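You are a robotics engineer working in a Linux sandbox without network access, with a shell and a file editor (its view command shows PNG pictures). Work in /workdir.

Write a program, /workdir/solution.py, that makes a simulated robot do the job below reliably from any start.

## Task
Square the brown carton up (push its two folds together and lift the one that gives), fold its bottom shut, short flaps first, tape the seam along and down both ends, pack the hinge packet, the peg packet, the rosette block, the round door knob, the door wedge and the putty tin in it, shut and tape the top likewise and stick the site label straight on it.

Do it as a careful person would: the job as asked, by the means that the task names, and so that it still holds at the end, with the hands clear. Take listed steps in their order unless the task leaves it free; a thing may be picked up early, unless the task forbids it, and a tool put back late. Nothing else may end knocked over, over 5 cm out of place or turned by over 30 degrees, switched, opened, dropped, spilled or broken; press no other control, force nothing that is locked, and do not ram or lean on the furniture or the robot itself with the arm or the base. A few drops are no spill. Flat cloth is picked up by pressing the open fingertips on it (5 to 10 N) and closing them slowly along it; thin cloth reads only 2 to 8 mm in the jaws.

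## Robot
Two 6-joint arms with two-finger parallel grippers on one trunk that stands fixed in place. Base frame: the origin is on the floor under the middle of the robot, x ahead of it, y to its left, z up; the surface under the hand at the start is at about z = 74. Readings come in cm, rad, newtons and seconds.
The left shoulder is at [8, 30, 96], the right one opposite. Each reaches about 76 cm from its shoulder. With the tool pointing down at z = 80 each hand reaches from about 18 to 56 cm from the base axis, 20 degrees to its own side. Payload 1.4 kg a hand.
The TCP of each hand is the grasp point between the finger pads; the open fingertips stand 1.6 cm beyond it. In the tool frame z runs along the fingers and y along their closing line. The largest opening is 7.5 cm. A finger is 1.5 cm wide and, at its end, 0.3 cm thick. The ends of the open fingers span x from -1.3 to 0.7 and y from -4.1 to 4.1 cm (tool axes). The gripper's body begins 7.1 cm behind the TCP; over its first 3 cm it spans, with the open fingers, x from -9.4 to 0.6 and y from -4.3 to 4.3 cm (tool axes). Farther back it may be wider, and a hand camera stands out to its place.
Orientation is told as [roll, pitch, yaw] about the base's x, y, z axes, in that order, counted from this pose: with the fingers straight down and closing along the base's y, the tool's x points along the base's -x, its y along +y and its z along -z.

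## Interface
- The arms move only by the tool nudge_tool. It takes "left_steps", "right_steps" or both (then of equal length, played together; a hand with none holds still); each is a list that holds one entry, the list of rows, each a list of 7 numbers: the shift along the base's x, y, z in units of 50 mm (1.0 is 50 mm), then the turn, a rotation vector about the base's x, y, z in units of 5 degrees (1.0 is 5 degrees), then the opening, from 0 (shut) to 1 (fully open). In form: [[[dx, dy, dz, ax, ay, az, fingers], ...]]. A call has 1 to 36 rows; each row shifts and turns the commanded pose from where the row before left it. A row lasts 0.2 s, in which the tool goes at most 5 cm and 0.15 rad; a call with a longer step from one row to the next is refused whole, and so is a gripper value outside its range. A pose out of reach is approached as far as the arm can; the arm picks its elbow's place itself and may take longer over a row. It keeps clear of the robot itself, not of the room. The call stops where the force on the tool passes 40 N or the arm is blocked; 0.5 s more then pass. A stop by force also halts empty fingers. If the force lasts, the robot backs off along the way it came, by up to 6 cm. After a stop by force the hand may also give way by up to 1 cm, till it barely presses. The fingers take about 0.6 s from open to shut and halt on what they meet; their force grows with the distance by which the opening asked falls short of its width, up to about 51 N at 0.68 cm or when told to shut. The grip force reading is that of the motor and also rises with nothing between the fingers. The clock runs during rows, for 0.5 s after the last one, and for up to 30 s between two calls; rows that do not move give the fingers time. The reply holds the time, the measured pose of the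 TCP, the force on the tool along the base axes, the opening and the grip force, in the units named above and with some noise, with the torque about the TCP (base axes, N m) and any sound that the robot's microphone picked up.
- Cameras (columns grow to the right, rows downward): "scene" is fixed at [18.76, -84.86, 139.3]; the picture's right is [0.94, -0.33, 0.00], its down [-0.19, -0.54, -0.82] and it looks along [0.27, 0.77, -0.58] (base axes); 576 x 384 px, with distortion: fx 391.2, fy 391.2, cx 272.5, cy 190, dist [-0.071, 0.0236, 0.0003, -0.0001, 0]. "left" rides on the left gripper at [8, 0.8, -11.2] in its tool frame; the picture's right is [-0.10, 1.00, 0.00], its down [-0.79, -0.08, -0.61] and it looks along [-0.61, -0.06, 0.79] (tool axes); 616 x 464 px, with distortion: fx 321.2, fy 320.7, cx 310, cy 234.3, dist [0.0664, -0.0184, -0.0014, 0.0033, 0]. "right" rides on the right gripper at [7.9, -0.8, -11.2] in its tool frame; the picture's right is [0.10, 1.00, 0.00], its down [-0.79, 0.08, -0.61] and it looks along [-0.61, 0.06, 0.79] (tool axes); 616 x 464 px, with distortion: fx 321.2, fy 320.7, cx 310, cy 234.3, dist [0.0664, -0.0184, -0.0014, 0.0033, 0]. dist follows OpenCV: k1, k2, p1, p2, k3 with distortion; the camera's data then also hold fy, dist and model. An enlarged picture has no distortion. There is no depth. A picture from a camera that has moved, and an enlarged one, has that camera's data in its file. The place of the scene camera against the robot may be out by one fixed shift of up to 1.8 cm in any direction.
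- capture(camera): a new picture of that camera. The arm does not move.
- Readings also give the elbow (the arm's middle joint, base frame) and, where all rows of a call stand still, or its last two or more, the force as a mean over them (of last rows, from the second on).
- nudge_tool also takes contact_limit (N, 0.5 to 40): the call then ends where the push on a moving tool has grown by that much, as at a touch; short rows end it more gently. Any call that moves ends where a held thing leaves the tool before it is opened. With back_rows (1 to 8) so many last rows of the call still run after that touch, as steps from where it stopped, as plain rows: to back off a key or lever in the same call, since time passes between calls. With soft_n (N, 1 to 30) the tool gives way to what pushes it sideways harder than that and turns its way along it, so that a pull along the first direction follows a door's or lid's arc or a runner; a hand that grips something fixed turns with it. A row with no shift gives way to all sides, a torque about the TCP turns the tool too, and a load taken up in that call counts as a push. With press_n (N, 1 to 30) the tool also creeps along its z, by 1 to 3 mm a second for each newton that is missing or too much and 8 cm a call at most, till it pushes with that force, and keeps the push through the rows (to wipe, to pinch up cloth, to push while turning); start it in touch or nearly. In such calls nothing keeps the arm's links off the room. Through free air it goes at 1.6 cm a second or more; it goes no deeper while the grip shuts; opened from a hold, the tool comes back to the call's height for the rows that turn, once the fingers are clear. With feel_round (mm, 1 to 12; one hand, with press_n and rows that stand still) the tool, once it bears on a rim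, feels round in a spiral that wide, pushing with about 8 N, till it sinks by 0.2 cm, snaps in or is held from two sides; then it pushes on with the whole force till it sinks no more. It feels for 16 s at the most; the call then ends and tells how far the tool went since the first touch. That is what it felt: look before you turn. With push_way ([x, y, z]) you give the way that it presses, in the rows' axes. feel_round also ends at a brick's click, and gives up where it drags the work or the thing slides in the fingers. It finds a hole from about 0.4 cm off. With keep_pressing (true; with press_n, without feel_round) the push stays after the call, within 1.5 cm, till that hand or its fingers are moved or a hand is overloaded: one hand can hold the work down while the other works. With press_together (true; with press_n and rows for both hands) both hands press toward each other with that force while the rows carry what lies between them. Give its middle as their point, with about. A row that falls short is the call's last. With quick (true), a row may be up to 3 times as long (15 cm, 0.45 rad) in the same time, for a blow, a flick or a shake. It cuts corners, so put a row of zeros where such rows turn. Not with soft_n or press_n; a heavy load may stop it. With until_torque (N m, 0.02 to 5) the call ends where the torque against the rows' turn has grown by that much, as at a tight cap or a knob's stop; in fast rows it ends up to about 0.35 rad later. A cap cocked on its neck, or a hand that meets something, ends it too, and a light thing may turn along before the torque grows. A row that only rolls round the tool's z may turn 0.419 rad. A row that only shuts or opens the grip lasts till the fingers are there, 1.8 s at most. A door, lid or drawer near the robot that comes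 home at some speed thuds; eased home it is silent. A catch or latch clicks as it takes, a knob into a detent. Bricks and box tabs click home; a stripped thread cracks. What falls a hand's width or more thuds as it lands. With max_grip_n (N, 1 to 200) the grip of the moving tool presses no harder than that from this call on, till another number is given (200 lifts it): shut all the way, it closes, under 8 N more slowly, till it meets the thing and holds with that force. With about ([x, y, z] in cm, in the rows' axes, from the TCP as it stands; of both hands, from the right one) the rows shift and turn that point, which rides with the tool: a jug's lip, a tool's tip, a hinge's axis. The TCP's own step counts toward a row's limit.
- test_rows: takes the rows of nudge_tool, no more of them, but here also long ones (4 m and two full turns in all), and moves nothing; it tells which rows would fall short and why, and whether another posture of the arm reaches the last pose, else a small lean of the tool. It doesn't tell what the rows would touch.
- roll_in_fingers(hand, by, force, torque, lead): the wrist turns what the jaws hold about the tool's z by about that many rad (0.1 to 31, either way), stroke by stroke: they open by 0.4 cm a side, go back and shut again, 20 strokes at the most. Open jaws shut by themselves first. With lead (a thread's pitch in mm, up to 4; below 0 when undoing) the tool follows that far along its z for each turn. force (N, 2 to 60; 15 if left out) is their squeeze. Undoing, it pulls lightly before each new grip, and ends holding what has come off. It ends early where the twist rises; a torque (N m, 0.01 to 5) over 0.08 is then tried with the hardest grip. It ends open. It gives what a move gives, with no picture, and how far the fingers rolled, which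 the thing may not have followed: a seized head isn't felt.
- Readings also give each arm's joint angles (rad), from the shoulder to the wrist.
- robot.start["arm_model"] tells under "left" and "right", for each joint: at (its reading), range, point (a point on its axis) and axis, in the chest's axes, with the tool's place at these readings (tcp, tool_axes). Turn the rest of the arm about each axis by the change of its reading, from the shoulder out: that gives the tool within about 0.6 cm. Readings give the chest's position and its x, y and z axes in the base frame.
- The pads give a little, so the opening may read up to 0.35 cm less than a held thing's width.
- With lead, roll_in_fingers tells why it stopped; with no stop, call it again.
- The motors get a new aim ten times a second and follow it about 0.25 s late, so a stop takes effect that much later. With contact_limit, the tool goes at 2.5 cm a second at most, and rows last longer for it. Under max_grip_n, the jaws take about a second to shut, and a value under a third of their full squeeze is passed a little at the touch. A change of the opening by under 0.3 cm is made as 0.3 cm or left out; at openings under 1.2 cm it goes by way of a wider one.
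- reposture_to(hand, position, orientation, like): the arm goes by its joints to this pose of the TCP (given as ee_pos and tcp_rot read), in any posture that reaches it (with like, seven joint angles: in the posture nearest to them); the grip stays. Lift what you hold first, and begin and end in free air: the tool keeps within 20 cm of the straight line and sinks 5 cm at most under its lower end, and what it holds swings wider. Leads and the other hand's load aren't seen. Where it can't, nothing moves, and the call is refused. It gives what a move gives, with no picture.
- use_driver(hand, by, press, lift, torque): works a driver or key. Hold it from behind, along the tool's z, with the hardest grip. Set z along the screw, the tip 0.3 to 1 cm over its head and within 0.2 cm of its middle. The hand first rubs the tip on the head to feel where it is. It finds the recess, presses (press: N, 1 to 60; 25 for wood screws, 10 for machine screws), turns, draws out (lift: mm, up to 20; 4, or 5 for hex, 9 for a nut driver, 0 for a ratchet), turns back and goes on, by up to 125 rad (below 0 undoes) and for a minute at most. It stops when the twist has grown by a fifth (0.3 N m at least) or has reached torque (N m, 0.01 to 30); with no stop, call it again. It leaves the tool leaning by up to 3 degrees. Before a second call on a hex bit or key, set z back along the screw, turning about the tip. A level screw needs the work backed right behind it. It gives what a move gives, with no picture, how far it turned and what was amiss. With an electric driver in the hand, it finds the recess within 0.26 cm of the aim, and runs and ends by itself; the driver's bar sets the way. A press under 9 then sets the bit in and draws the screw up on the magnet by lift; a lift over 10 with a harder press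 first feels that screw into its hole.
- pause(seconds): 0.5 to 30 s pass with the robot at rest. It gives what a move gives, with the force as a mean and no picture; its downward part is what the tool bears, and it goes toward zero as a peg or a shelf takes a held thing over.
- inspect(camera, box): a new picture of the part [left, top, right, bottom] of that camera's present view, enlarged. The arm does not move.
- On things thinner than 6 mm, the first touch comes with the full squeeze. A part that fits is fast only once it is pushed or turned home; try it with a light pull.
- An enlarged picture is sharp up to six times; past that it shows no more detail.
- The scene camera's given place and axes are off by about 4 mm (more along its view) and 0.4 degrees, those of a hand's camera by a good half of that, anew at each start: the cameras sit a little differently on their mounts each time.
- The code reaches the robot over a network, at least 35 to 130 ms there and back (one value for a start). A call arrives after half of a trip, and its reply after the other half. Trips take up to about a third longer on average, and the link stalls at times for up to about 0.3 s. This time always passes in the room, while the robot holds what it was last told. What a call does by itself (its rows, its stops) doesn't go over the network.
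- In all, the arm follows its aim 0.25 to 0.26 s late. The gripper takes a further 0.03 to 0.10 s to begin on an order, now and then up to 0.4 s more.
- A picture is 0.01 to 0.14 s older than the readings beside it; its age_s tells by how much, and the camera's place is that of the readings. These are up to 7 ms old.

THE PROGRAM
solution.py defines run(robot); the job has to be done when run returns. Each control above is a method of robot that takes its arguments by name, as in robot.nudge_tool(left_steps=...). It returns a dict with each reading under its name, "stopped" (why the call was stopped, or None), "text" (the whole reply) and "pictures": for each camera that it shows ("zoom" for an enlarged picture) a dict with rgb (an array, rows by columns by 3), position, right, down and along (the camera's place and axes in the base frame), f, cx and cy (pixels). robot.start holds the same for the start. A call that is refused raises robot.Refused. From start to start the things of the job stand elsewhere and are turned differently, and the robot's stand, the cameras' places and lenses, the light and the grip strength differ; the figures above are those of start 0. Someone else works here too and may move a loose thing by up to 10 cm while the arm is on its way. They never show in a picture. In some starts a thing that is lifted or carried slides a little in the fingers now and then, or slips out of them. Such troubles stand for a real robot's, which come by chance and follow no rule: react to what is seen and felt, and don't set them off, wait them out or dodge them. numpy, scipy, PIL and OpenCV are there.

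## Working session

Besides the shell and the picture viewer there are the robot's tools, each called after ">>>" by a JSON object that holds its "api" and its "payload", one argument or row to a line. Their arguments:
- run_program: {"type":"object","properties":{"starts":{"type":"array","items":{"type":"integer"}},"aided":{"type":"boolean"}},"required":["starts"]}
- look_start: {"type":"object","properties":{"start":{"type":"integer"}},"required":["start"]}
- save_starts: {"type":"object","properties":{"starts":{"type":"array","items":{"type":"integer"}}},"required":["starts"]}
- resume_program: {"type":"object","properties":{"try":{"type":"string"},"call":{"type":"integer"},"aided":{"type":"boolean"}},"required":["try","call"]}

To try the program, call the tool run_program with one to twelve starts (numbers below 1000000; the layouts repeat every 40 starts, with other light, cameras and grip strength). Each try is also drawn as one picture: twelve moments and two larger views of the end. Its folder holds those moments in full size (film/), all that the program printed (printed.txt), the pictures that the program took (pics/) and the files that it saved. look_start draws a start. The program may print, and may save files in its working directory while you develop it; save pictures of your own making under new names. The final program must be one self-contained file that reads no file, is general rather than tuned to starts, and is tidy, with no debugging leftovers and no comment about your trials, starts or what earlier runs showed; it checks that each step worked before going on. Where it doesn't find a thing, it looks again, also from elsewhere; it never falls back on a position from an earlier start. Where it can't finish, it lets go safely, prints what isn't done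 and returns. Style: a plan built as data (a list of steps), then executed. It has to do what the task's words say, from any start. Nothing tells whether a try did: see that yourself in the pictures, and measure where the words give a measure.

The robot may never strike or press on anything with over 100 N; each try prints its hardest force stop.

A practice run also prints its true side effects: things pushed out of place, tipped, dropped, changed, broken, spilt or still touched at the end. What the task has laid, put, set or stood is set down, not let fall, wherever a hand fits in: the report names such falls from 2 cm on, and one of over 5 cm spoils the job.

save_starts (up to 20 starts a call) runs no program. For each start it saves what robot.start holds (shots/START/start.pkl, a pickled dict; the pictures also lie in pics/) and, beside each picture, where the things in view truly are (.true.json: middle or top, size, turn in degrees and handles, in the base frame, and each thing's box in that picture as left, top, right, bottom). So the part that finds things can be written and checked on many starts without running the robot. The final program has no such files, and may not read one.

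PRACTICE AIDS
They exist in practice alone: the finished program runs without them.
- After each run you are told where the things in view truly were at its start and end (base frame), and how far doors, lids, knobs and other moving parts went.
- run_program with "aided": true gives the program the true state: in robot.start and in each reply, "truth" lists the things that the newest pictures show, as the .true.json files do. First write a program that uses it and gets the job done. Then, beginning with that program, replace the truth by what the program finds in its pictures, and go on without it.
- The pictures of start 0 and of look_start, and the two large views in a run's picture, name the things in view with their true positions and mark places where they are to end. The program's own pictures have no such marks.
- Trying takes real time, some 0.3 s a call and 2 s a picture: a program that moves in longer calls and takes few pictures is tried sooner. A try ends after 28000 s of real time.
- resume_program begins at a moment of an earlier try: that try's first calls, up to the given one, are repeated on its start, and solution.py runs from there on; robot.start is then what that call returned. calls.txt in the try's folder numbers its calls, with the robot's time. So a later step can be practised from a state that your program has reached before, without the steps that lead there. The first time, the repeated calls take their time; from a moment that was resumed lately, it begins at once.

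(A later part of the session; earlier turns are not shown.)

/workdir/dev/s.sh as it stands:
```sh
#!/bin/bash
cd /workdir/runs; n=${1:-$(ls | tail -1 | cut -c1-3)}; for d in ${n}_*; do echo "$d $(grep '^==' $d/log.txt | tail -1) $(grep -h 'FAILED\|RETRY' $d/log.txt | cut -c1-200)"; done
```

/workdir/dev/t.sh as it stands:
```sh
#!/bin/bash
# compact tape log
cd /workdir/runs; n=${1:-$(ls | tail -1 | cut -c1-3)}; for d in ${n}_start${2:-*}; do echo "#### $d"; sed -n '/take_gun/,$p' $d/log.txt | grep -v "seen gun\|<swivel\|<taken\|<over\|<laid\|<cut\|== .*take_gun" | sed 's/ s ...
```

>>> {"api": "run_program", "payload": {
  "starts": [0,3,4,5,7,9,12,14],
  "aided": true
}}

```text
start 0: the program ran to its end; ended at 394 s after 197 calls; force stops 0; side effects: site carton back bottom is still touched; site carton front bottom is still touched; site tape gun is still touched; picture: runs/092_start0/film.png
truly, at the start (base frame, cm): brown carton middle [43.5, 4.0, 74.2], turned -90.0 degrees; hinge packet middle [35.1, 28.1, 75.4], turned -179.0 degrees; brown carton inside top [39.0, 4.0, 82.8], turned -90.0 degrees; peg packet middle [32.9, 41.0, 75.7], turned -21.0 degrees; rosette block middle [62.6, 12.4, 75.2], turned -23.0 degrees; round door knob middle [46.6, 30.4, 75.9], turned 103.0 degrees; door wedge middle [59.4, 23.2, 75.5], turned -88.0 degrees; putty tin middle [63.4, 35.5, 75.7], turned -34.0 degrees; site label middle [42.0, -50.0, 81.5], turned -90.0 degrees; brown carton back bottom flap middle [34.1, -13.0, 75.2], turned to 0.0 degrees (shut 90.0, open 0.0); brown carton front bottom flap middle [34.1, 4.0, 74.2], turned to 0.0 degrees (shut 90.0, open 0.0); brown carton left bottom flap middle [34.5, 7.5, 74.9], turned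 to 0.0 degrees (shut 90.0, open 0.0); brown carton right bottom flap middle [34.5, -16.5, 74.5], turned to -0.0 degrees (shut 90.0, open 0.0); brown carton back wall middle [43.5, -13.0, 75.2], turned to 178.0 degrees (shut 90.0, open 0.0); brown carton left wall middle [43.5, 7.5, 74.9], turned to 2.0 degrees (shut 90.0, open 0.0); brown carton right wall middle [43.5, -16.5, 74.5], turned to 2.0 degrees (shut 90.0, open 0.0)
truly, at the end (base frame, cm): brown carton middle [30.9, -6.4, 87.6], turned -91.0 degrees; hinge packet middle [35.1, 28.1, 75.4], turned -179.0 degrees; brown carton inside top [39.5, -6.6, 92.1], turned -91.0 degrees; peg packet middle [32.9, 41.0, 75.7], turned -21.0 degrees; rosette block middle [63.9, 12.8, 75.2], turned -17.0 degrees; site label middle [42.0, -50.0, 81.5], turned -90.0 degrees; brown carton left bottom flap middle [39.6, 1.0, 91.9], turned to 95.9 degrees (shut 90.0, open 0.0); brown carton left wall middle [39.8, 5.3, 87.6], turned to 88.0 degrees (shut 90.0, open 0.0); blue tape gun middle [38.7, -30.6, 111.5], turned 52.0 degrees; brown carton back bottom flap middle [43.9, -7.3, 92.9], turned to 88.1 degrees (shut 90.0, open 0.0); brown carton front bottom flap middle [35.2, -6.5, 92.7], turned to 90.5 degrees (shut 90.0, open 0.0); brown carton back wall middle [48.2, -7.4, 87.6], turned to 92.0 degrees (shut 90.0, open 0.0); brown carton right bottom flap middle [39.5, -14.8, 92.0], turned to 93.8 degrees (shut 90.0, open 0.0); brown carton front top flap middle [30.8, -6.4, 78.3], turned to -0.9 degrees (shut 90.0, open 0.0); brown carton right wall middle [39.2, -19.1, 87.6], turned to 88.0 degrees (shut 90.0, open 0.0); brown carton right top flap middle [39.2, -19.1, 78.7], turned to -0.0 degrees (shut 90.0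, open 0.0)
truly, parts that move: brown carton back bottom flap turns from 90 (shut) to 0 (open) degrees: 0 at the start, -2.4 to 88.3 on the way, 88.1 at the end; brown carton front bottom flap turns from 90 (shut) to 0 (open) degrees: 0 at the start, -0.1 to 90.5 on the way, 90.5 at the end; brown carton left bottom flap turns from 90 (shut) to 0 (open) degrees: 0 at the start, -1.2 to 163.8 on the way, 95.9 at the end; brown carton right bottom flap turns from 90 (shut) to 0 (open) degrees: -0 at the start, -0.6 to 161.9 on the way, 93.8 at the end; brown carton back wall turns from 90 (shut) to 0 (open) degrees: 178 at the start, 45 to 178 on the way, 92 at the end; brown carton left wall turns from 90 (shut) to 0 (open) degrees: 2 at the start, 2 to 130.8 on the way, 88 at the end; brown carton right wall turns from 90 (shut) to 0 (open) degrees: 2 at the start, 2 to 135 on the way, 88 at the end; brown carton back top flap turns from 90 (shut) to 0 (open) degrees: 0 at the start, 0 to 0 on the way, 0 at the end

start 3: the program ran to its end; ended at 363 s after 177 calls; force stops 0; side effects: site carton back bottom is still touched; site carton front bottom is still touched; picture: runs/092_start3/film.png
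truly, at the start (base frame, cm): brown carton middle [43.7, 10.9, 74.2], turned -99.0 degrees; hinge packet middle [35.0, 32.9, 75.4], turned -49.0 degrees; brown carton inside top [39.3, 11.5, 82.8], turned -99.0 degrees; peg packet middle [36.1, 46.1, 75.7], turned -89.0 degrees; rosette block middle [62.4, 5.4, 75.2], turned 104.0 degrees; round door knob middle [47.7, 39.6, 75.9], turned -5.0 degrees; door wedge middle [51.0, 47.3, 75.5], turned -172.0 degrees; putty tin middle [62.9, 42.1, 75.7], turned -56.0 degrees; site label middle [32.2, -43.7, 81.5], turned -105.0 degrees; brown carton back bottom flap middle [31.9, -4.5, 75.2], turned to 0.0 degrees (shut 90.0, open 0.0); brown carton back wall middle [41.2, -5.9, 75.2], turned to 178.0 degrees (shut 90.0, open 0.0); brown carton front bottom flap middle [34.4, 12.3, 74.2], turned to 0.0 degrees (shut 90.0, open 0.0); brown carton left bottom flap middle [35.4, 15.7, 74.9], turned to 0.0 degrees (shut 90.0, open 0.0); brown carton left wall middle [44.3, 14.3, 74.9], turned to 2.0 degrees (shut 90.0, open 0.0); brown carton back top flap middle [50.4, -7.3, 75.2], turned to 0.0 degrees (shut 90.0, open 0.0); brown carton front top flap middle [53.0, 9.4, 74.2], turned to 0.0 degrees (shut 90.0, open 0.0)
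truly, at the end (base frame, cm): brown carton middle [28.4, -4.2, 87.6], turned -89.0 degrees; hinge packet middle [35.0, 32.9, 75.4], turned -49.0 degrees; brown carton inside top [37.1, -4.0, 92.1], turned -89.0 degrees; peg packet middle [36.1, 46.1, 75.7], turned -89.0 degrees; rosette block middle [63.0, 5.3, 75.2], turned 99.0 degrees; round door knob middle [47.7, 39.6, 75.9], turned -5.0 degrees; door wedge middle [51.0, 47.3, 75.5], turned -172.0 degrees; putty tin middle [62.9, 42.1, 75.7], turned -56.0 degrees; site label middle [32.2, -43.7, 81.5], turned -105.0 degrees; brown carton left bottom flap middle [36.8, 3.6, 91.9], turned to 95.3 degrees (shut 90.0, open 0.0); brown carton left wall middle [36.8, 7.9, 87.6], turned to 88.1 degrees (shut 90.0, open 0.0); brown carton back bottom flap middle [41.5, -4.4, 93.1], turned to 85.2 degrees (shut 90.0, open 0.0); brown carton front bottom flap middle [32.8, -4.1, 92.9], turned to 88.1 degrees (shut 90.0, open 0.0); brown carton back wall middle [45.8, -4.3, 87.6], turned to 91.9 degrees (shut 90.0, open 0.0); brown carton left top flap middle [36.8, 7.9, 78.7], turned to 0.0 degrees (shut 90.0, open 0.0); brown carton front top flap middle [28.5, -4.2, 78.3], turned to 0.5 degrees (shut 90.0, open 0.0)
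truly, parts that move: brown carton back bottom flap turns from 90 (shut) to 0 (open) degrees: 0 at the start, -0.9 to 90.4 on the way, 85.2 at the end; brown carton back wall turns from 90 (shut) to 0 (open) degrees: 178 at the start, 45 to 178 on the way, 91.9 at the end; brown carton front bottom flap turns from 90 (shut) to 0 (open) degrees: 0 at the start, -0.1 to 90.5 on the way, 88.1 at the end; brown carton left bottom flap turns from 90 (shut) to 0 (open) degrees: 0 at the start, 0 to 163 on the way, 95.3 at the end; brown carton left wall turns from 90 (shut) to 0 (open) degrees: 2 at the start, 2 to 132.3 on the way, 88.1 at the end; brown carton back top flap turns from 90 (shut) to 0 (open) degrees: 0 at the start, 0 to 2.1 on the way, 1.8 at the end; brown carton front top flap turns from 90 (shut) to 0 (open) degrees: 0 at the start, 0 to 0.5 on the way, 0.5 at the end; brown carton left top flap turns from 90 (shut) to 0 (open) degrees: 0 at the start, 0 to 0 on the way, 0 at the end

start 4: the program ran to its end; ended at 407 s after 212 calls; force stops 0; side effects: site carton left bottom is still touched; site carton back bottom is still touched; site tape gun is still touched; picture: runs/092_start4/film.png
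truly, at the start (base frame, cm): brown carton middle [43.5, 9.0, 74.2], turned -90.0 degrees; hinge packet middle [33.0, 27.0, 75.4], turned -2.0 degrees; brown carton inside top [39.0, 9.0, 82.8], turned -90.0 degrees; peg packet middle [54.7, 45.6, 75.7], turned 99.0 degrees; rosette block middle [44.4, 44.9, 75.2], turned 128.0 degrees; round door knob middle [63.0, 40.1, 75.9], turned -90.0 degrees; door wedge middle [30.7, 42.6, 75.5], turned 96.0 degrees; putty tin middle [61.6, 13.4, 75.7], turned -26.0 degrees; site label middle [42.0, -45.0, 81.5], turned -90.0 degrees; label feeder middle [44.6, -45.0, 77.7], turned -90.0 degrees; blue tape gun middle [45.9, -30.3, 76.9], turned 5.0 degrees; brown carton right bottom flap middle [34.5, -11.5, 74.5], turned to -0.0 degrees (shut 90.0, open 0.0); brown carton right wall middle [43.5, -11.5, 74.5], turned to 2.0 degrees (shut 90.0, open 0.0); brown carton back bottom flap middle [34.1, -8.0, 75.2], turned to 0.0 degrees (shut 90.0, open 0.0); brown carton back wall middle [43.5, -8.0, 75.2], turned to 178.0 degrees (shut 90.0, open 0.0); brown carton back top flap middle [52.9, -8.0, 75.2], turned to 0.0 degrees (shut 90.0, open 0.0)
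truly, at the end (base frame, cm): brown carton middle [30.5, -5.4, 88.2], turned -96.0 degrees; hinge packet middle [33.0, 27.0, 75.4], turned -2.0 degrees; peg packet middle [54.7, 45.6, 75.7], turned 99.0 degrees; rosette block middle [44.4, 44.9, 75.2], turned 128.0 degrees; round door knob middle [63.0, 40.1, 75.9], turned -90.0 degrees; door wedge middle [30.7, 42.6, 75.5], turned 96.0 degrees; putty tin middle [61.8, 13.4, 75.7], turned -27.0 degrees; site label middle [42.0, -45.0, 81.5], turned -90.0 degrees; brown carton left bottom flap middle [40.0, 1.2, 92.0], turned to 95.2 degrees (shut 90.0, open 0.0); brown carton left wall middle [40.4, 5.4, 87.7], turned to 87.7 degrees (shut 90.0, open 0.0); blue tape gun middle [37.5, -30.0, 112.0], turned 59.0 degrees; brown carton back bottom flap middle [43.9, -7.5, 93.7], turned to 74.4 degrees (shut 90.0, open 0.0); brown carton back wall middle [47.7, -7.9, 87.2], turned to 92.3 degrees (shut 90.0, open 0.0); brown carton front bottom flap middle [31.8, -5.6, 97.5], turned to 9.4 degrees (shut 90.0, open 0.0); brown carton left top flap middle [39.9, 5.5, 78.7], turned to 0.1 degrees (shut 90.0, open 0.0); brown carton right bottom flap middle [38.7, -14.6, 91.9], turned to 96.0 degrees (shut 90.0, open 0.0)
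truly, parts that move: brown carton right bottom flap turns from 90 (shut) to 0 (open) degrees: -0 at the start, -0.1 to 164.8 on the way, 96 at the end; brown carton right wall turns from 90 (shut) to 0 (open) degrees: 2 at the start, 2 to 135 on the way, 87.7 at the end; brown carton back bottom flap turns from 90 (shut) to 0 (open) degrees: 0 at the start, -1.1 to 74.5 on the way, 74.4 at the end; brown carton back wall turns from 90 (shut) to 0 (open) degrees: 178 at the start, 45 to 178 on the way, 92.3 at the end; brown carton back top flap turns from 90 (shut) to 0 (open) degrees: 0 at the start, 0 to 0.5 on the way, 0.4 at the end; brown carton left bottom flap turns from 90 (shut) to 0 (open) degrees: 0 at the start, 0 to 163 on the way, 95.2 at the end; brown carton front bottom flap turns from 90 (shut) to 0 (open) degrees: 0 at the start, -0.3 to 78.9 on the way, 9.4 at the end; brown carton left wall turns from 90 (shut) to 0 (open) degrees: 2 at the start, 2 to 130.5 on the way, 87.7 at the end

start 5: the program ran to its end; ended at 169 s after 87 calls; force stops 0; side effects: none; picture: runs/092_start5/film.png
truly, at the start (base frame, cm): brown carton middle [46.5, 27.8, 74.2], turned -86.0 degrees; hinge packet middle [51.2, 57.0, 75.4], turned 30.0 degrees; brown carton inside top [42.1, 27.4, 82.8], turned -86.0 degrees; peg packet middle [31.3, 47.6, 75.7], turned -11.0 degrees; rosette block middle [37.3, 61.1, 75.2], turned -152.0 degrees; round door knob middle [40.0, 46.9, 75.9], turned -90.0 degrees; door wedge middle [51.2, 46.8, 75.5], turned 162.0 degrees; putty tin middle [67.3, 41.1, 75.7], turned 4.0 degrees; site label middle [41.3, -31.4, 81.5], turned -93.0 degrees; brown carton back bottom flap middle [38.4,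 10.1, 75.2], turned to 0.0 degrees (shut 90.0, open 0.0); brown carton back wall middle [47.7, 10.8, 75.2], turned to 178.0 degrees (shut 90.0, open 0.0); blue tape gun middle [46.8, -11.6, 76.9], turned -4.0 degrees; brown carton front bottom flap middle [37.2, 27.1, 74.2], turned to 0.0 degrees (shut 90.0, open 0.0); brown carton left bottom flap middle [37.3, 30.6, 74.9], turned to 0.0 degrees (shut 90.0, open 0.0); brown carton back top flap middle [57.1, 11.5, 75.2], turned to 0.0 degrees (shut 90.0, open 0.0); brown carton left wall middle [46.3, 31.3, 74.9], turned to 2.0 degrees (shut 90.0, open 0.0)
truly, at the end (base frame, cm): brown carton middle [47.9, 20.0, 74.2], turned -82.0 degrees; hinge packet middle [51.2, 57.0, 75.4], turned 30.0 degrees; brown carton inside top [43.5, 19.3, 82.9], turned -82.0 degrees; peg packet middle [31.3, 47.6, 75.7], turned -11.0 degrees; rosette block middle [37.3, 61.1, 75.2], turned -152.0 degrees; round door knob middle [40.0, 46.9, 75.9], turned -90.0 degrees; door wedge middle [51.2, 46.8, 75.5], turned 162.0 degrees; putty tin middle [67.3, 41.1, 75.7], turned 4.0 degrees; site label middle [41.3, -31.4, 81.5], turned -93.0 degrees; brown carton front bottom flap middle [38.6, 18.6, 74.2], turned to -0.0 degrees (shut 90.0, open 0.0); brown carton back bottom flap middle [39.2, 14.3, 91.0], turned to 0.0 degrees (shut 90.0, open 0.0); brown carton left bottom flap middle [37.5, 28.5, 82.6], turned to 0.2 degrees (shut 90.0, open 0.0); brown carton right bottom flap middle [41.0, 4.4, 82.5], turned to -0.0 degrees (shut 90.0, open 0.0); brown carton right wall middle [49.9, 5.7, 82.5], turned to 74.9 degrees (shut 90.0, open 0.0); brown carton back wall middle [48.5, 15.6, 91.0], turned to 105.1 degrees (shut 90.0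, open 0.0); brown carton right top flap middle [58.8, 7.0, 82.5], turned to -0.0 degrees (shut 90.0, open 0.0)
truly, parts that move: brown carton back bottom flap turns from 90 (shut) to 0 (open) degrees: 0 at the start, 0 to 0 on the way, 0 at the end; brown carton back wall turns from 90 (shut) to 0 (open) degrees: 178 at the start, 45 to 178 on the way, 105.1 at the end; brown carton front bottom flap turns from 90 (shut) to 0 (open) degrees: 0 at the start, -0.1 to 0.3 on the way, -0 at the end; brown carton left bottom flap turns from 90 (shut) to 0 (open) degrees: 0 at the start, 0 to 0.2 on the way, 0.2 at the end; brown carton back top flap turns from 90 (shut) to 0 (open) degrees: 0 at the start, 0 to 0 on the way, -0 at the end; brown carton left wall turns from 90 (shut) to 0 (open) degrees: 2 at the start, 2 to 2 on the way, 2 at the end; brown carton left top flap turns from 90 (shut) to 0 (open) degrees: 0 at the start, 0 to 0 on the way, 0 at the end; brown carton front top flap turns from 90 (shut) to 0 (open) degrees: 0 at the start, 0 to 0 on the way, 0 at the end

start 7: the program ran to its end; ended at 428 s after 213 calls; force stops 0; side effects: site carton back bottom is still touched; site carton front bottom is still touched; site tape gun is still touched; picture: runs/092_start7/film.png
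truly, at the start (base frame, cm): brown carton middle [38.5, 24.0, 74.2], turned -90.0 degrees; hinge packet middle [50.3, 41.2, 75.4], turned 5.0 degrees; brown carton inside top [34.0, 24.0, 82.8], turned -90.0 degrees; peg packet middle [27.4, 49.8, 75.7], turned -84.0 degrees; rosette block middle [57.2, 30.5, 75.2], turned 14.0 degrees; round door knob middle [58.5, 55.0, 75.9], turned -109.0 degrees; door wedge middle [28.2, 61.7, 75.5], turned 146.0 degrees; putty tin middle [37.0, 43.8, 75.7], turned 153.0 degrees; site label middle [37.0, -30.0, 81.5], turned -90.0 degrees; brown carton back bottom flap middle [29.1, 7.0, 75.2], turned to 0.0 degrees (shut 90.0, open 0.0); brown carton back wall middle [38.5, 7.0, 75.2], turned to 178.0 degrees (shut 90.0, open 0.0); brown carton left bottom flap middle [29.5, 27.5, 74.9], turned to 0.0 degrees (shut 90.0, open 0.0); blue tape gun middle [40.9, -15.3, 76.9], turned 5.0 degrees; brown carton left wall middle [38.5, 27.5, 74.9], turned to 2.0 degrees (shut 90.0, open 0.0); brown carton back top flap middle [47.9, 7.0, 75.2], turned to 0.0 degrees (shut 90.0, open 0.0); brown carton front bottom flap middle [29.1, 24.0, 74.2], turned to 0.0 degrees (shut 90.0, open 0.0)
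truly, at the end (base frame, cm): brown carton middle [29.8, -2.4, 87.6], turned -90.0 degrees; hinge packet middle [50.3, 41.2, 75.4], turned 5.0 degrees; brown carton inside top [38.5, -2.3, 92.1], turned -90.0 degrees; peg packet middle [27.4, 49.8, 75.7], turned -84.0 degrees; rosette block middle [60.3, 31.0, 75.2], turned 4.0 degrees; round door knob middle [58.5, 55.0, 75.9], turned -109.0 degrees; door wedge middle [28.2, 61.7, 75.5], turned 146.0 degrees; putty tin middle [37.0, 43.8, 75.7], turned 153.0 degrees; site label middle [37.0, -30.0, 81.5], turned -90.0 degrees; brown carton left bottom flap middle [38.3, 5.3, 91.9], turned to 95.2 degrees (shut 90.0, open 0.0); brown carton left wall middle [38.4, 9.6, 87.6], turned to 88.2 degrees (shut 90.0, open 0.0); blue tape gun middle [38.5, -26.6, 112.5], turned 65.0 degrees; brown carton back bottom flap middle [42.8, -2.8, 92.8], turned to 89.3 degrees (shut 90.0, open 0.0); brown carton front bottom flap middle [34.1, -2.4, 92.7], turned to 90.5 degrees (shut 90.0, open 0.0); brown carton back wall middle [47.1, -2.8, 87.6], turned to 91.8 degrees (shut 90.0, open 0.0); brown carton left top flap middle [38.4, 9.6, 78.6], turned to 0.0 degrees (shut 90.0, open 0.0)
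truly, parts that move: brown carton back bottom flap turns from 90 (shut) to 0 (open) degrees: 0 at the start, -1.7 to 89.3 on the way, 89.3 at the end; brown carton back wall turns from 90 (shut) to 0 (open) degrees: 178 at the start, 45 to 178 on the way, 91.8 at the end; brown carton left bottom flap turns from 90 (shut) to 0 (open) degrees: 0 at the start, -0.6 to 162.3 on the way, 95.2 at the end; brown carton left wall turns from 90 (shut) to 0 (open) degrees: 2 at the start, 2 to 131.9 on the way, 88.2 at the end; brown carton back top flap turns from 90 (shut) to 0 (open) degrees: 0 at the start, 0 to 0.4 on the way, 0.4 at the end; brown carton front bottom flap turns from 90 (shut) to 0 (open) degrees: 0 at the start, -0.2 to 90.5 on the way, 90.5 at the end; brown carton left top flap turns from 90 (shut) to 0 (open) degrees: 0 at the start, 0 to 0 on the way, 0 at the end; brown carton front top flap turns from 90 (shut) to 0 (open) degrees: 0 at the start, 0 to 1.4 on the way, 1.4 at the end

start 9: the program ran to its end; ended at 294 s after 144 calls; force stops 0; side effects: site tape gun on the floor; site carton back bottom is still touched; site carton front bottom is still touched; picture: runs/092_start9/film.png
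truly, at the start (base frame, cm): brown carton middle [49.5, 22.0, 74.2], turned -88.0 degrees; hinge packet middle [40.8, 40.5, 75.4], turned -28.0 degrees; brown carton inside top [45.1, 21.8, 82.8], turned -88.0 degrees; peg packet middle [73.4, 47.2, 75.7], turned -77.0 degrees; rosette block middle [53.8, 51.0, 75.2], turned -68.0 degrees; round door knob middle [45.4, 58.0, 75.9], turned 170.0 degrees; door wedge middle [65.3, 38.6, 75.5], turned -10.0 degrees; putty tin middle [64.9, 55.9, 75.7], turned -59.0 degrees; site label middle [63.0, -31.9, 81.5], turned -97.0 degrees; brown carton back bottom flap middle [40.8, 4.7, 75.2], turned to 0.0 degrees (shut 90.0, open 0.0); brown carton right bottom flap middle [41.3, 1.2, 74.5], turned to -0.0 degrees (shut 90.0, open 0.0); brown carton left bottom flap middle [40.4, 25.2, 74.9], turned to 0.0 degrees (shut 90.0, open 0.0); brown carton back wall middle [50.2, 5.0, 75.2], turned to 178.0 degrees (shut 90.0, open 0.0); brown carton front bottom flap middle [40.2, 21.6, 74.2], turned to 0.0 degrees (shut 90.0, open 0.0); brown carton left wall middle [49.4, 25.5, 74.9], turned to 2.0 degrees (shut 90.0, open 0.0); brown carton back top flap middle [59.6, 5.4, 75.2], turned to 0.0 degrees (shut 90.0, open 0.0)
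truly, at the end (base frame, cm): brown carton middle [32.0, -3.6, 87.2], turned -91.0 degrees; hinge packet middle [40.8, 40.5, 75.4], turned -28.0 degrees; brown carton inside top [40.6, -3.8, 91.9], turned -91.0 degrees; peg packet middle [73.4, 47.2, 75.7], turned -77.0 degrees; rosette block middle [53.8, 51.0, 75.2], turned -68.0 degrees; round door knob middle [45.4, 58.0, 75.9], turned 170.0 degrees; door wedge middle [65.3, 38.6, 75.5], turned -10.0 degrees; putty tin middle [64.9, 55.9, 75.7], turned -59.0 degrees; site label middle [63.0, -31.9, 81.5], turned -97.0 degrees; brown carton left bottom flap middle [40.6, 3.8, 91.7], turned to 95.4 degrees (shut 90.0, open 0.0); brown carton left wall middle [41.0, 8.1, 87.4], turned to 87.8 degrees (shut 90.0, open 0.0); brown carton back bottom flap middle [44.9, -4.5, 92.8], turned to 87.5 degrees (shut 90.0, open 0.0); brown carton front bottom flap middle [36.2, -3.7, 92.5], turned to 88.9 degrees (shut 90.0, open 0.0); brown carton back wall middle [49.4, -4.6, 87.6], turned to 92.2 degrees (shut 90.0, open 0.0); brown carton left top flap middle [41.3, 8.2, 78.4], turned to -1.7 degrees (shut 90.0, open 0.0); brown carton right bottom flap middle [40.6, -12.0, 91.6], turned to 96.7 degrees (shut 90.0, open 0.0)
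truly, parts that move: brown carton back bottom flap turns from 90 (shut) to 0 (open) degrees: 0 at the start, -3.6 to 90.4 on the way, 87.5 at the end; brown carton right bottom flap turns from 90 (shut) to 0 (open) degrees: -0 at the start, -1.5 to 165.3 on the way, 96.7 at the end; brown carton left bottom flap turns from 90 (shut) to 0 (open) degrees: 0 at the start, -0.5 to 163.4 on the way, 95.4 at the end; brown carton back wall turns from 90 (shut) to 0 (open) degrees: 178 at the start, 45 to 178 on the way, 92.2 at the end; brown carton front bottom flap turns from 90 (shut) to 0 (open) degrees: 0 at the start, -0.9 to 90.4 on the way, 88.9 at the end; brown carton left wall turns from 90 (shut) to 0 (open) degrees: 2 at the start, 2 to 129.9 on the way, 87.8 at the end; brown carton back top flap turns from 90 (shut) to 0 (open) degrees: 0 at the start, 0 to 0 on the way, -0 at the end; brown carton left top flap turns from 90 (shut) to 0 (open) degrees: 0 at the start, -1.9 to 0 on the way, -1.7 at the end

start 12: the program ran to its end; ended at 134 s after 67 calls; force stops 0; side effects: none; picture: runs/092_start12/film.png
truly, at the start (base frame, cm): brown carton middle [38.2, 7.2, 74.2], turned -72.0 degrees; hinge packet middle [27.2, 28.0, 75.4], turned 22.0 degrees; brown carton inside top [33.9, 5.8, 82.8], turned -72.0 degrees; peg packet middle [39.1, 39.3, 75.7], turned 46.0 degrees; rosette block middle [37.9, 25.7, 75.2], turned -8.0 degrees; round door knob middle [55.3, 43.6, 75.9], turned 51.0 degrees; door wedge middle [54.2, 22.4, 75.5], turned -88.0 degrees; putty tin middle [49.0, 33.6, 75.7], turned -90.0 degrees; site label middle [48.4, -47.3, 81.5], turned -94.0 degrees; brown carton front bottom flap middle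 [29.2, 4.3, 74.2], turned to 0.0 degrees (shut 90.0, open 0.0); brown carton left bottom flap middle [28.5, 7.8, 74.9], turned to 0.0 degrees (shut 90.0, open 0.0); brown carton back bottom flap middle [34.5, -11.8, 75.2], turned to 0.0 degrees (shut 90.0, open 0.0); brown carton left wall middle [37.1, 10.6, 74.9], turned to 2.0 degrees (shut 90.0, open 0.0); brown carton back wall middle [43.4, -8.9, 75.2], turned to 178.0 degrees (shut 90.0, open 0.0); brown carton left top flap middle [45.6, 13.3, 74.9], turned to 0.0 degrees (shut 90.0, open 0.0); brown carton front top flap middle [47.1, 10.1, 74.2], turned to 0.0 degrees (shut 90.0, open 0.0)
truly, at the end (base frame, cm): brown carton middle [38.2, 7.2, 74.2], turned -72.0 degrees; hinge packet middle [27.2, 28.0, 75.4], turned 22.0 degrees; brown carton inside top [33.9, 5.8, 82.8], turned -72.0 degrees; peg packet middle [39.1, 39.3, 75.7], turned 46.0 degrees; rosette block middle [37.9, 25.7, 75.2], turned -8.0 degrees; round door knob middle [55.3, 43.6, 75.9], turned 51.0 degrees; door wedge middle [52.7, 23.3, 75.5], turned -84.0 degrees; putty tin middle [49.0, 33.6, 75.7], turned -90.0 degrees; site label middle [48.4, -47.3, 81.5], turned -94.0 degrees; blue tape gun middle [32.7, -62.5, 76.9], turned 28.0 degrees; label feeder middle [51.0, -47.5, 77.7], turned -94.0 degrees; brown carton left top flap middle [45.6, 13.3, 74.9], turned to 0.0 degrees (shut 90.0, open 0.0); brown carton left wall middle [37.1, 10.6, 74.9], turned to 2.0 degrees (shut 90.0, open 0.0); brown carton front top flap middle [47.1, 10.1, 74.2], turned to 0.0 degrees (shut 90.0, open 0.0); brown carton left bottom flap middle [28.5, 7.8, 74.9], turned to 0.0 degrees (shut 90.0, open 0.0)
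truly, parts that move: brown carton front bottom flap turns from 90 (shut) to 0 (open) degrees: 0 at the start, 0 to 0 on the way, 0 at the end; brown carton left bottom flap turns from 90 (shut) to 0 (open) degrees: 0 at the start, 0 to 0 on the way, 0 at the end; brown carton back bottom flap turns from 90 (shut) to 0 (open) degrees: 0 at the start, 0 to 0 on the way, 0 at the end; brown carton left wall turns from 90 (shut) to 0 (open) degrees: 2 at the start, 2 to 2 on the way, 2 at the end; brown carton back wall turns from 90 (shut) to 0 (open) degrees: 178 at the start, 178 to 178 on the way, 178 at the end; brown carton left top flap turns from 90 (shut) to 0 (open) degrees: 0 at the start, 0 to 0 on the way, 0 at the end; brown carton front top flap turns from 90 (shut) to 0 (open) degrees: 0 at the start, 0 to 0 on the way, 0 at the end; brown carton back top flap turns from 90 (shut) to 0 (open) degrees: 0 at the start, 0 to 0 on the way, 0 at the end

start 14: the program ran to its end; ended at 395 s after 193 calls; force stops 0; side effects: site carton back bottom is still touched; site carton front bottom is still touched; site tape gun is still touched; picture: runs/092_start14/film.png
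truly, at the start (base frame, cm): brown carton middle [53.4, 9.0, 74.2], turned -83.0 degrees; hinge packet middle [31.2, 4.0, 75.4], turned 144.0 degrees; brown carton inside top [48.9, 8.4, 82.8], turned -83.0 degrees; peg packet middle [53.2, 50.0, 75.7], turned 44.0 degrees; rosette block middle [31.8, 38.0, 75.2], turned -95.0 degrees; round door knob middle [33.5, 28.1, 75.9], turned -126.0 degrees; door wedge middle [42.9, 31.1, 75.5], turned -76.0 degrees; putty tin middle [36.4, 46.3, 75.7], turned -65.0 degrees; site label middle [30.2, -48.5, 81.5], turned -84.0 degrees; brown carton back bottom flap middle [46.2, -9.0, 75.2], turned to 0.0 degrees (shut 90.0, open 0.0); brown carton front bottom flap middle [44.1, 7.8, 74.2], turned to 0.0 degrees (shut 90.0, open 0.0); brown carton right bottom flap middle [47.1, -12.5, 74.5], turned to -0.0 degrees (shut 90.0, open 0.0); brown carton left bottom flap middle [44.0, 11.4, 74.9], turned to 0.0 degrees (shut 90.0, open 0.0); brown carton back wall middle [55.5, -7.8, 75.2], turned to 178.0 degrees (shut 90.0, open 0.0); brown carton left wall middle [52.9, 12.5, 74.9], turned to 2.0 degrees (shut 90.0, open 0.0); blue tape gun middle [46.5, -27.5, 76.9], turned -4.0 degrees
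truly, at the end (base frame, cm): brown carton middle [30.1, -5.0, 87.6], turned -89.0 degrees; brown carton inside top [38.8, -4.9, 92.1], turned -89.0 degrees; peg packet middle [53.2, 50.0, 75.7], turned 44.0 degrees; rosette block middle [31.8, 38.0, 75.2], turned -95.0 degrees; round door knob middle [33.5, 28.1, 75.9], turned -126.0 degrees; putty tin middle [36.4, 46.3, 75.7], turned -65.0 degrees; site label middle [30.2, -48.5, 81.5], turned -84.0 degrees; brown carton left bottom flap middle [38.6, 2.8, 91.8], turned to 96.7 degrees (shut 90.0, open 0.0); brown carton left wall middle [38.6, 7.1, 87.6], turned to 88.3 degrees (shut 90.0, open 0.0); blue tape gun middle [39.5, -28.3, 111.5], turned 66.0 degrees; brown carton back bottom flap middle [43.2, -5.3, 92.8], turned to 89.0 degrees (shut 90.0, open 0.0); brown carton front bottom flap middle [34.4, -4.9, 92.7], turned to 90.5 degrees (shut 90.0, open 0.0); brown carton back wall middle [47.5, -5.2, 87.6], turned to 91.7 degrees (shut 90.0, open 0.0); brown carton right bottom flap middle [39.0, -13.0, 91.9], turned to 95.2 degrees (shut 90.0, open 0.0); brown carton back top flap middle [47.4, -5.2, 78.3], turned to 0.7 degrees (shut 90.0, open 0.0); brown carton front top flap middle [30.2, -5.0, 78.3], turned to 1.0 degrees (shut 90.0, open 0.0)
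truly, parts that move: brown carton back bottom flap turns from 90 (shut) to 0 (open) degrees: 0 at the start, -1.7 to 89.1 on the way, 89 at the end; brown carton front bottom flap turns from 90 (shut) to 0 (open) degrees: 0 at the start, -1 to 90.5 on the way, 90.5 at the end; brown carton right bottom flap turns from 90 (shut) to 0 (open) degrees: -0 at the start, -1.7 to 163.7 on the way, 95.2 at the end; brown carton left bottom flap turns from 90 (shut) to 0 (open) degrees: 0 at the start, 0 to 163.9 on the way, 96.7 at the end; brown carton back wall turns from 90 (shut) to 0 (open) degrees: 178 at the start, 45 to 178 on the way, 91.7 at the end; brown carton left wall turns from 90 (shut) to 0 (open) degrees: 2 at the start, 2 to 131.4 on the way, 88.3 at the end; brown carton right wall turns from 90 (shut) to 0 (open) degrees: 2 at the start, 2 to 135 on the way, 87.9 at the end; brown carton left top flap turns from 90 (shut) to 0 (open) degrees: 0 at the start, 0 to 0 on the way, 0 at the end
```

```bash
cd /workdir; dev/s.sh; grep -n "heard" dev/dry.py
```

```text
092_start0 == 10 take_gun t=293.6 call=147 cpu=2 FAILED in 11 lay_tape t=394 Trouble('the tape does not stick')  | lay_tape:1719
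092_start12 == 2 park_gun t=106.1 call=51 cpu=3 FAILED in 3 clear_work_place t=133 Trouble('the door wedge is not in the fingers')  | require:29 < require_hold:1841 < release:1868 < set_by:1893 < bring_nearer:1953 < clear_work_place:1961
092_start14 == 10 take_gun t=292.7 call=143 cpu=2 FAILED in 11 lay_tape t=395 Trouble('the tape does not stick')  | lay_tape:1719
092_start3 == 10 take_gun t=285.9 call=137 cpu=2 FAILED in 11 lay_tape t=363 Trouble('the tape gun has slipped from the fingers')  | require:29 < lay_tape:1714
092_start4 == 10 take_gun t=347.6 call=176 cpu=3 FAILED in 11 lay_tape t=407 Trouble('the tape does not stick')  | lay_tape:1719
092_start5 == 4 bring_carton t=130.9 call=66 cpu=4 FAILED in 5 square_up t=169 Trouble('no free way for the left hand')  | require:29 < route:772 < travel:791 < watch:1114 < find:1122 < square_up:1293
092_start7 == 10 take_gun t=326.9 call=165 cpu=2 FAILED in 11 lay_tape t=428 Trouble('the tape does not stick')  | lay_tape:1719
092_start9 == 10 take_gun t=286.1 call=139 cpu=2 FAILED in 11 lay_tape t=294 Trouble('the tape gun has slipped from the fingers')  | require:29 < lay_tape:1714
51:    box,(p,R)=b.things['carton'],b.right.aim; r=(p+R@b.right.point-box.centre)@box.axes-(WALL+CARD)*Z; b.heard='rip'
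```

```bash
cd /workdir && dev/t.sh 092 0 | head -32; dev/t.sh 092 3 | head -40;  dev/t.sh 092 9 | head
```

```text
#### 092_start0

 sight 0.79 0.6 1.3 -0.23 0.3
 <sight> r [ -0.5 -15.8 2.8]
[ 0.26 -15.6 2.61]
 <roll> r [ -0. -15. -6.5]
[ 0.37 -14.81 -6.55]
 <roll> r [ -0.3 -13.4 -7. ]
[ 0.06 -12.69 -6.79] rip
 <roll> r [ 0.2 -13.8 -1.7]
[ 0.54 -13.39 -1.59]
 <roll> r [ -0. -11.7 3.4]
[ 0.4 -11.25 3.46]
 <roll> r [ -3.3 -14.5 -2.8] read [ -2.91 -14.12 -2.71] snap
 <roll> r [ -4.6 -13.7 -4.6] read [ -4.09 -12.34 -4.45]
 <roll> r [ 0.5 -17. 5. ]
[ 0.87 -16.54 5.15]
 sight 0.81 0.46 1.0 0.0 -0.1
 <sight> r [ -0.3 -16. 2.5]
[ 0.27 -15.6 2.59]
 <roll> r [ -0.1 -15.4 -7. ]
[ 0.26 -14.99 -6.82]
 <roll> r [ -0.8 -13.5 -7.2] read [ -0.21 -12.71 -7.05] rip
 <roll> r [ -0.3 -13.7 -1.7]
[ 0.3 -13.37 -1.53]
 <roll> r [ -0.3 -12. 3. ]
[ 0.22 -11.41 3.2 ]
 <roll> r [ -3.5 -14.6 -2.9] read [ -3.06 -14.21 -2.81] snap
 <roll> r [ -5. -13.7 -4.6] read [ -4.19 -12.31 -4.47]
 <roll> r [ -0.3 -16.8 4.8]
[ 0.47 -16.5 4.8 ]
 sight 0.8 0.05 -2.2 0.0 0.1
#### 092_start3

 sight 0.71 0.59 1.3 -0.83 -0.6
 <sight> r [ 0. -16.5 2.9]
[ 0.07 -15.42 2.48]
 <roll> r [ -0.6 -15.5 -8. ]
[ 0.15 -14.84 -6.94]
 <roll> r [ -1. -13.6 -8.2] read [ -0.19 -12.3 -6.91] rip
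 <roll> r [ -0.3 -13.6 -1.8]
[ 0.53 -13.04 -0.69]
 <roll> r [ -0.5 -12.4 2.4]
[ 0.37 -11.32 3.4 ]
 <roll> r [ -4. -15.1 -3.7] read [ -3.2 -14.1 -2.73] snap
 <roll> r [ -5.4 -13.8 -6. ] read [ -4.64 -11.69 -5.22]
 <roll> r [ -0.3 -17.1 4.2]
[ 0.65 -16.36 5.17]
 sight 0.66 0.18 1.2 0.0 0.5
 <sight> r [ -0.8 -16.4 1.7]
[ 0.31 -15.64 2.75]
 <roll> r [ 0. -15.9 -8.2]
[ 0.14 -15.06 -7.08]
 <roll> r [ -0.4 -13.4 -8. ] read [ -0.18 -12.27 -6.7 ] rip
 <roll> r [ 0.3 -13.9 -1.7]
[ 0.46 -13.3 -0.61]
 <roll> r [ 0.1 -12.4 2.4]
[ 0.29 -11.41 3.41]
 <roll> r [ -3.4 -15.2 -3.5] read [ -3.07 -14.08 -2.53] snap
 <roll> r [ -4.9 -13.9 -5.7] read [ -4.43 -11.59 -4.96]
 <roll> r [ 0.1 -17.1 4.2]
[ 0.55 -16.32 5.25]
 sight 0.67 0.23 0.0 0.0 0.1
 <sight> r [ -0.3 -16.4 1.6]
[ 0.22 -15.68 2.69]
 <roll> r [ -1.2 -15.7 -7.1] read [ -1.08 -15.05 -5.97]
 thud | stopped in row 7 (right hand): the held thing left the tool; the commanded pose is now the measured one || stopped in row 
 <roll> r [ -1.9 -15.7 -7.1] read [ 1. -7.67 -0.13]
 <roll> r [ -1.3 -15.7 -7.1]
[ 1.24 -12.76 3.15]
 <roll> r [ -0.9 -15.7 -7.1]
[ 1.36 -16.17 9.43]
#### 092_start9

 thud, thud, thud | stopped in row 21 (right hand): the held thing left the tool; the commanded pose is now the measured one || st
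FAILED in 11 lay_tape t=294 Trouble('the tape gun has slipped from the fingers') | require:29 < lay_tape:1714
[fail] t=294 l p=[41.3 4.5 94.4] dp=[ 0.5 -0.1 -0. ] dR=[ 1. -1. 1.] P=[ 0.7 0.2 -17.5] op=4.73 q=[ 28 22 90 46 58 -54] l
[fail] t=294 r p=[ 38.4 -26.6 118.6] dp=[ 0.4 -0. 1.7] dR=[ 1. -4. -0.] P=[-0.8 0.5 -3. ] op=0.0 q=[ 12 -43 133 -4 104 8] la
```

```bash
cd /workdir && for s in 3 9; do sed -n '/== 9 fold_long/,$p' runs/092_start$s/log.txt | grep -v "^\[ *-\?[0-9]" | sed 's/ xy=.*//' | cut -c1-200 | grep -v heard:.rip; done; grep -n "left the tool" runs/0[5-9]*/log.txt | cut -c1-150; tail -8 runs/092_start9/calls.txt; cat runs/092_start9/printed.txt | tail -5
```

```text
== 9 fold_long_flaps t=267.9 call=128 cpu=2
   seen gun [ 50.9 -53. ] 33 m=0.21[ 0.53  0.8  66.25] | err [-0.4  0. ] -1
   seen gun [ 51.4 -53.2] 35 m=0.06[ 0.36  0.59 53.15] | err [ 0.1 -0.2] 1
   <taken> t=284  centre err [0.1 0.  0. ] rot [ 0. -0.  0.]
== 10 take_gun t=285.9 call=137 cpu=2
   sight 0.71 0.59 1.3 -0.83 -0.6
   <sight> t=294  centre err [-0.5  0.1 -0.2] rot [-0.  1.  1.] roller [  0.  -16.5   2.9] P [-2. -1.  2.]
   <roll> t=299  centre err [ 1. -0. -0.] rot [ 0. -1.  0.] roller [ -0.6 -15.5  -8. ] P [-4. -2.  4.]
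   <roll> t=301  centre err [ 1.1  0.4 -0. ] rot [ 0. -1.  1.] roller [ -1.  -13.6  -8.2] P [-3.  3.  4.]
   <roll> t=303  centre err [ 1.1 -0.   0.1] rot [ 0. -1.  0.] roller [ -0.3 -13.6  -1.8] P [-2. -1.  1.]
   <roll> t=307  centre err [1.  0.2 0.1] rot [ 0. -1.  1.] roller [ -0.5 -12.4   2.4] P [-0.  0.  0.]
   <roll> t=310  centre err [1.  0.2 0.1] rot [ 0. -1.  0.] roller [ -4.  -15.1  -3.7] P [ 1.  0. -3.]
   !! t=313 heard: snap || 
   <roll> t=313  centre err [ 1.1  0.7 -0.1] rot [ 0. -0.  1.] roller [ -5.4 -13.8  -6. ] P [-4.  7.  5.]
   <roll> t=319  centre err [1.  0.  0.1] rot [ 0. -1.  0.] roller [ -0.3 -17.1   4.2] P [-1.  0.  0.]
   sight 0.66 0.18 1.2 0.0 0.5
   <sight> t=321  centre err [1.  0.  0.2] rot [ 0. -1.  1.] roller [ -0.8 -16.4   1.7] P [-2. -1.  2.]
   <roll> t=325  centre err [ 1.   0.1 -0.3] rot [-0.  1.  1.] roller [  0.  -15.9  -8.2] P [-7. -2.  7.]
   <roll> t=328  centre err [ 1.1  0.4 -0.2] rot [-0.  0.  1.] roller [ -0.4 -13.4  -8. ] P [-3.  3.  4.]
   <roll> t=330  centre err [ 1.  -0.1 -0.2] rot [-0.  0.  0.] roller [  0.3 -13.9  -1.7] P [-2. -1.  1.]
   <roll> t=334  centre err [ 1.   0.1 -0. ] rot [-0.  1.  1.] roller [  0.1 -12.4   2.4] P [-1.  0.  1.]
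   <roll> t=336  centre err [ 1.   0.2 -0.1] rot [-0.  1.  0.] roller [ -3.4 -15.2  -3.5] P [ 0.  0. -3.]
   !! t=339 heard: snap || 
   <roll> t=339  centre err [ 1.1  0.8 -0.2] rot [-0.  1.  2.] roller [ -4.9 -13.9  -5.7] P [-3.  7.  4.]
   <roll> t=346  centre err [ 1. -0. -0.] rot [-0.  0.  1.] roller [  0.1 -17.1   4.2] P [-0. -0.  0.]
   sight 0.67 0.23 0.0 0.0 0.1
   <sight> t=348  centre err [ 1. -0.  0.] rot [-0.  1.  1.] roller [ -0.3 -16.4   1.6] P [-2. -1.  2.]
   <roll> t=352  centre err [ 1.1 -0.  -0.3] rot [-0.  1.  0.] roller [ -1.2 -15.7  -7.1] P [ 1.  0. -1.]
   !! t=354 heard: thud | stopped in row 7 (right hand): the held thing left the tool; the commanded pose is now the measured one || stopped in row 7 (right hand): the held thing left the tool; the co
   <roll> t=355 STALE centre err [3.6 6.3 2.3] rot [ 1. -8.  9.] roller [ -1.9 -15.7  -7.1] P [-3. -0. -1.]
   <roll> t=358 STALE centre err [9.3 3.3 2.1] rot [ 1. -6.  2.] roller [ -1.3 -15.7  -7.1] P [ 1.  1. -4.]
   <roll> t=361 STALE centre err [16.   1.1  2.9] rot [ 1. -7.  1.] roller [ -0.9 -15.7  -7.1] P [ 3.  2. -5.]
FAILED in 11 lay_tape t=363 Trouble('the tape gun has slipped from the fingers')  | require:29 < lay_tape:1714
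[fail] t=363 l p=[39.4  4.5 94.4] dp=[ 0.4 -0.1  0. ] dR=[0. 0. 2.] P=[ -0.    0.4 -18.2] op=4.5 q=[ 29  18  96  43  56 -52] lag=[ 0  6  5  6  7 -1]
[fail] t=363 r p=[ 38.5 -26.1 118.3] dp=[0.5 0.  2.3] dR=[ 1. -5. -0.] P=[-2.2 -0.3 -2. ] op=0.0 q=[ 10 -44 135  -7  98   8] lag=[0 0 1 1 1 0]
== 9 fold_long_flaps t=267.6 call=129 cpu=2
   seen gun [ 39.7 -43.6] 69 m=0.21[ 0.45  0.82 70.46] | err [-0.  -0.3] 2
   seen gun [ 40.  -43.4] 69 m=0.03[ 0.25  0.71 40.46] | err [ 0.2 -0.1] 2
   <taken> t=284  centre err [0.  0.2 0. ] rot [-0.  0.  0.]
== 10 take_gun t=286.1 call=139 cpu=2
   !! t=292 heard: thud, thud, thud | stopped in row 21 (right hand): the held thing left the tool; the commanded pose is now the measured one || stopped in row 21 (right hand): the held thing left th
FAILED in 11 lay_tape t=294 Trouble('the tape gun has slipped from the fingers')  | require:29 < lay_tape:1714
[fail] t=294 l p=[41.3  4.5 94.4] dp=[ 0.5 -0.1 -0. ] dR=[ 1. -1.  1.] P=[  0.7   0.2 -17.5] op=4.73 q=[ 28  22  90  46  58 -54] lag=[0 7 6 4 6 0]
[fail] t=294 r p=[ 38.4 -26.6 118.6] dp=[ 0.4 -0.   1.7] dR=[ 1. -4. -0.] P=[-0.8  0.5 -3. ] op=0.0 q=[ 12 -43 133  -4 104   8] lag=[0 0 1 1 0 0]
runs/071_start1/log.txt:11:   !! t=126 stopped in row 8 (right hand): the held thing left the tool; the commanded pose is now the measured one || stop
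runs/092_start12/log.txt:17:   !! t=124 heard: thud | stopped in row 5 (left hand): the held thing left the tool; the commanded pose is now the measur
runs/092_start3/log.txt:100:   !! t=354 heard: thud | stopped in row 7 (right hand): the held thing left the tool; the commanded pose is now the measu
runs/092_start9/log.txt:58:   !! t=292 heard: thud, thud, thud | stopped in row 21 (right hand): the held thing left the tool; the commanded pose is n
137 282.6 s nudge_tool
138 284.3 s nudge_tool
139 286.1 s nudge_tool
140 291.8 s nudge_tool
141 292.5 s nudge_tool
142 293.3 s nudge_tool
143 294.2 s nudge_tool
144 294.3 s capture
```

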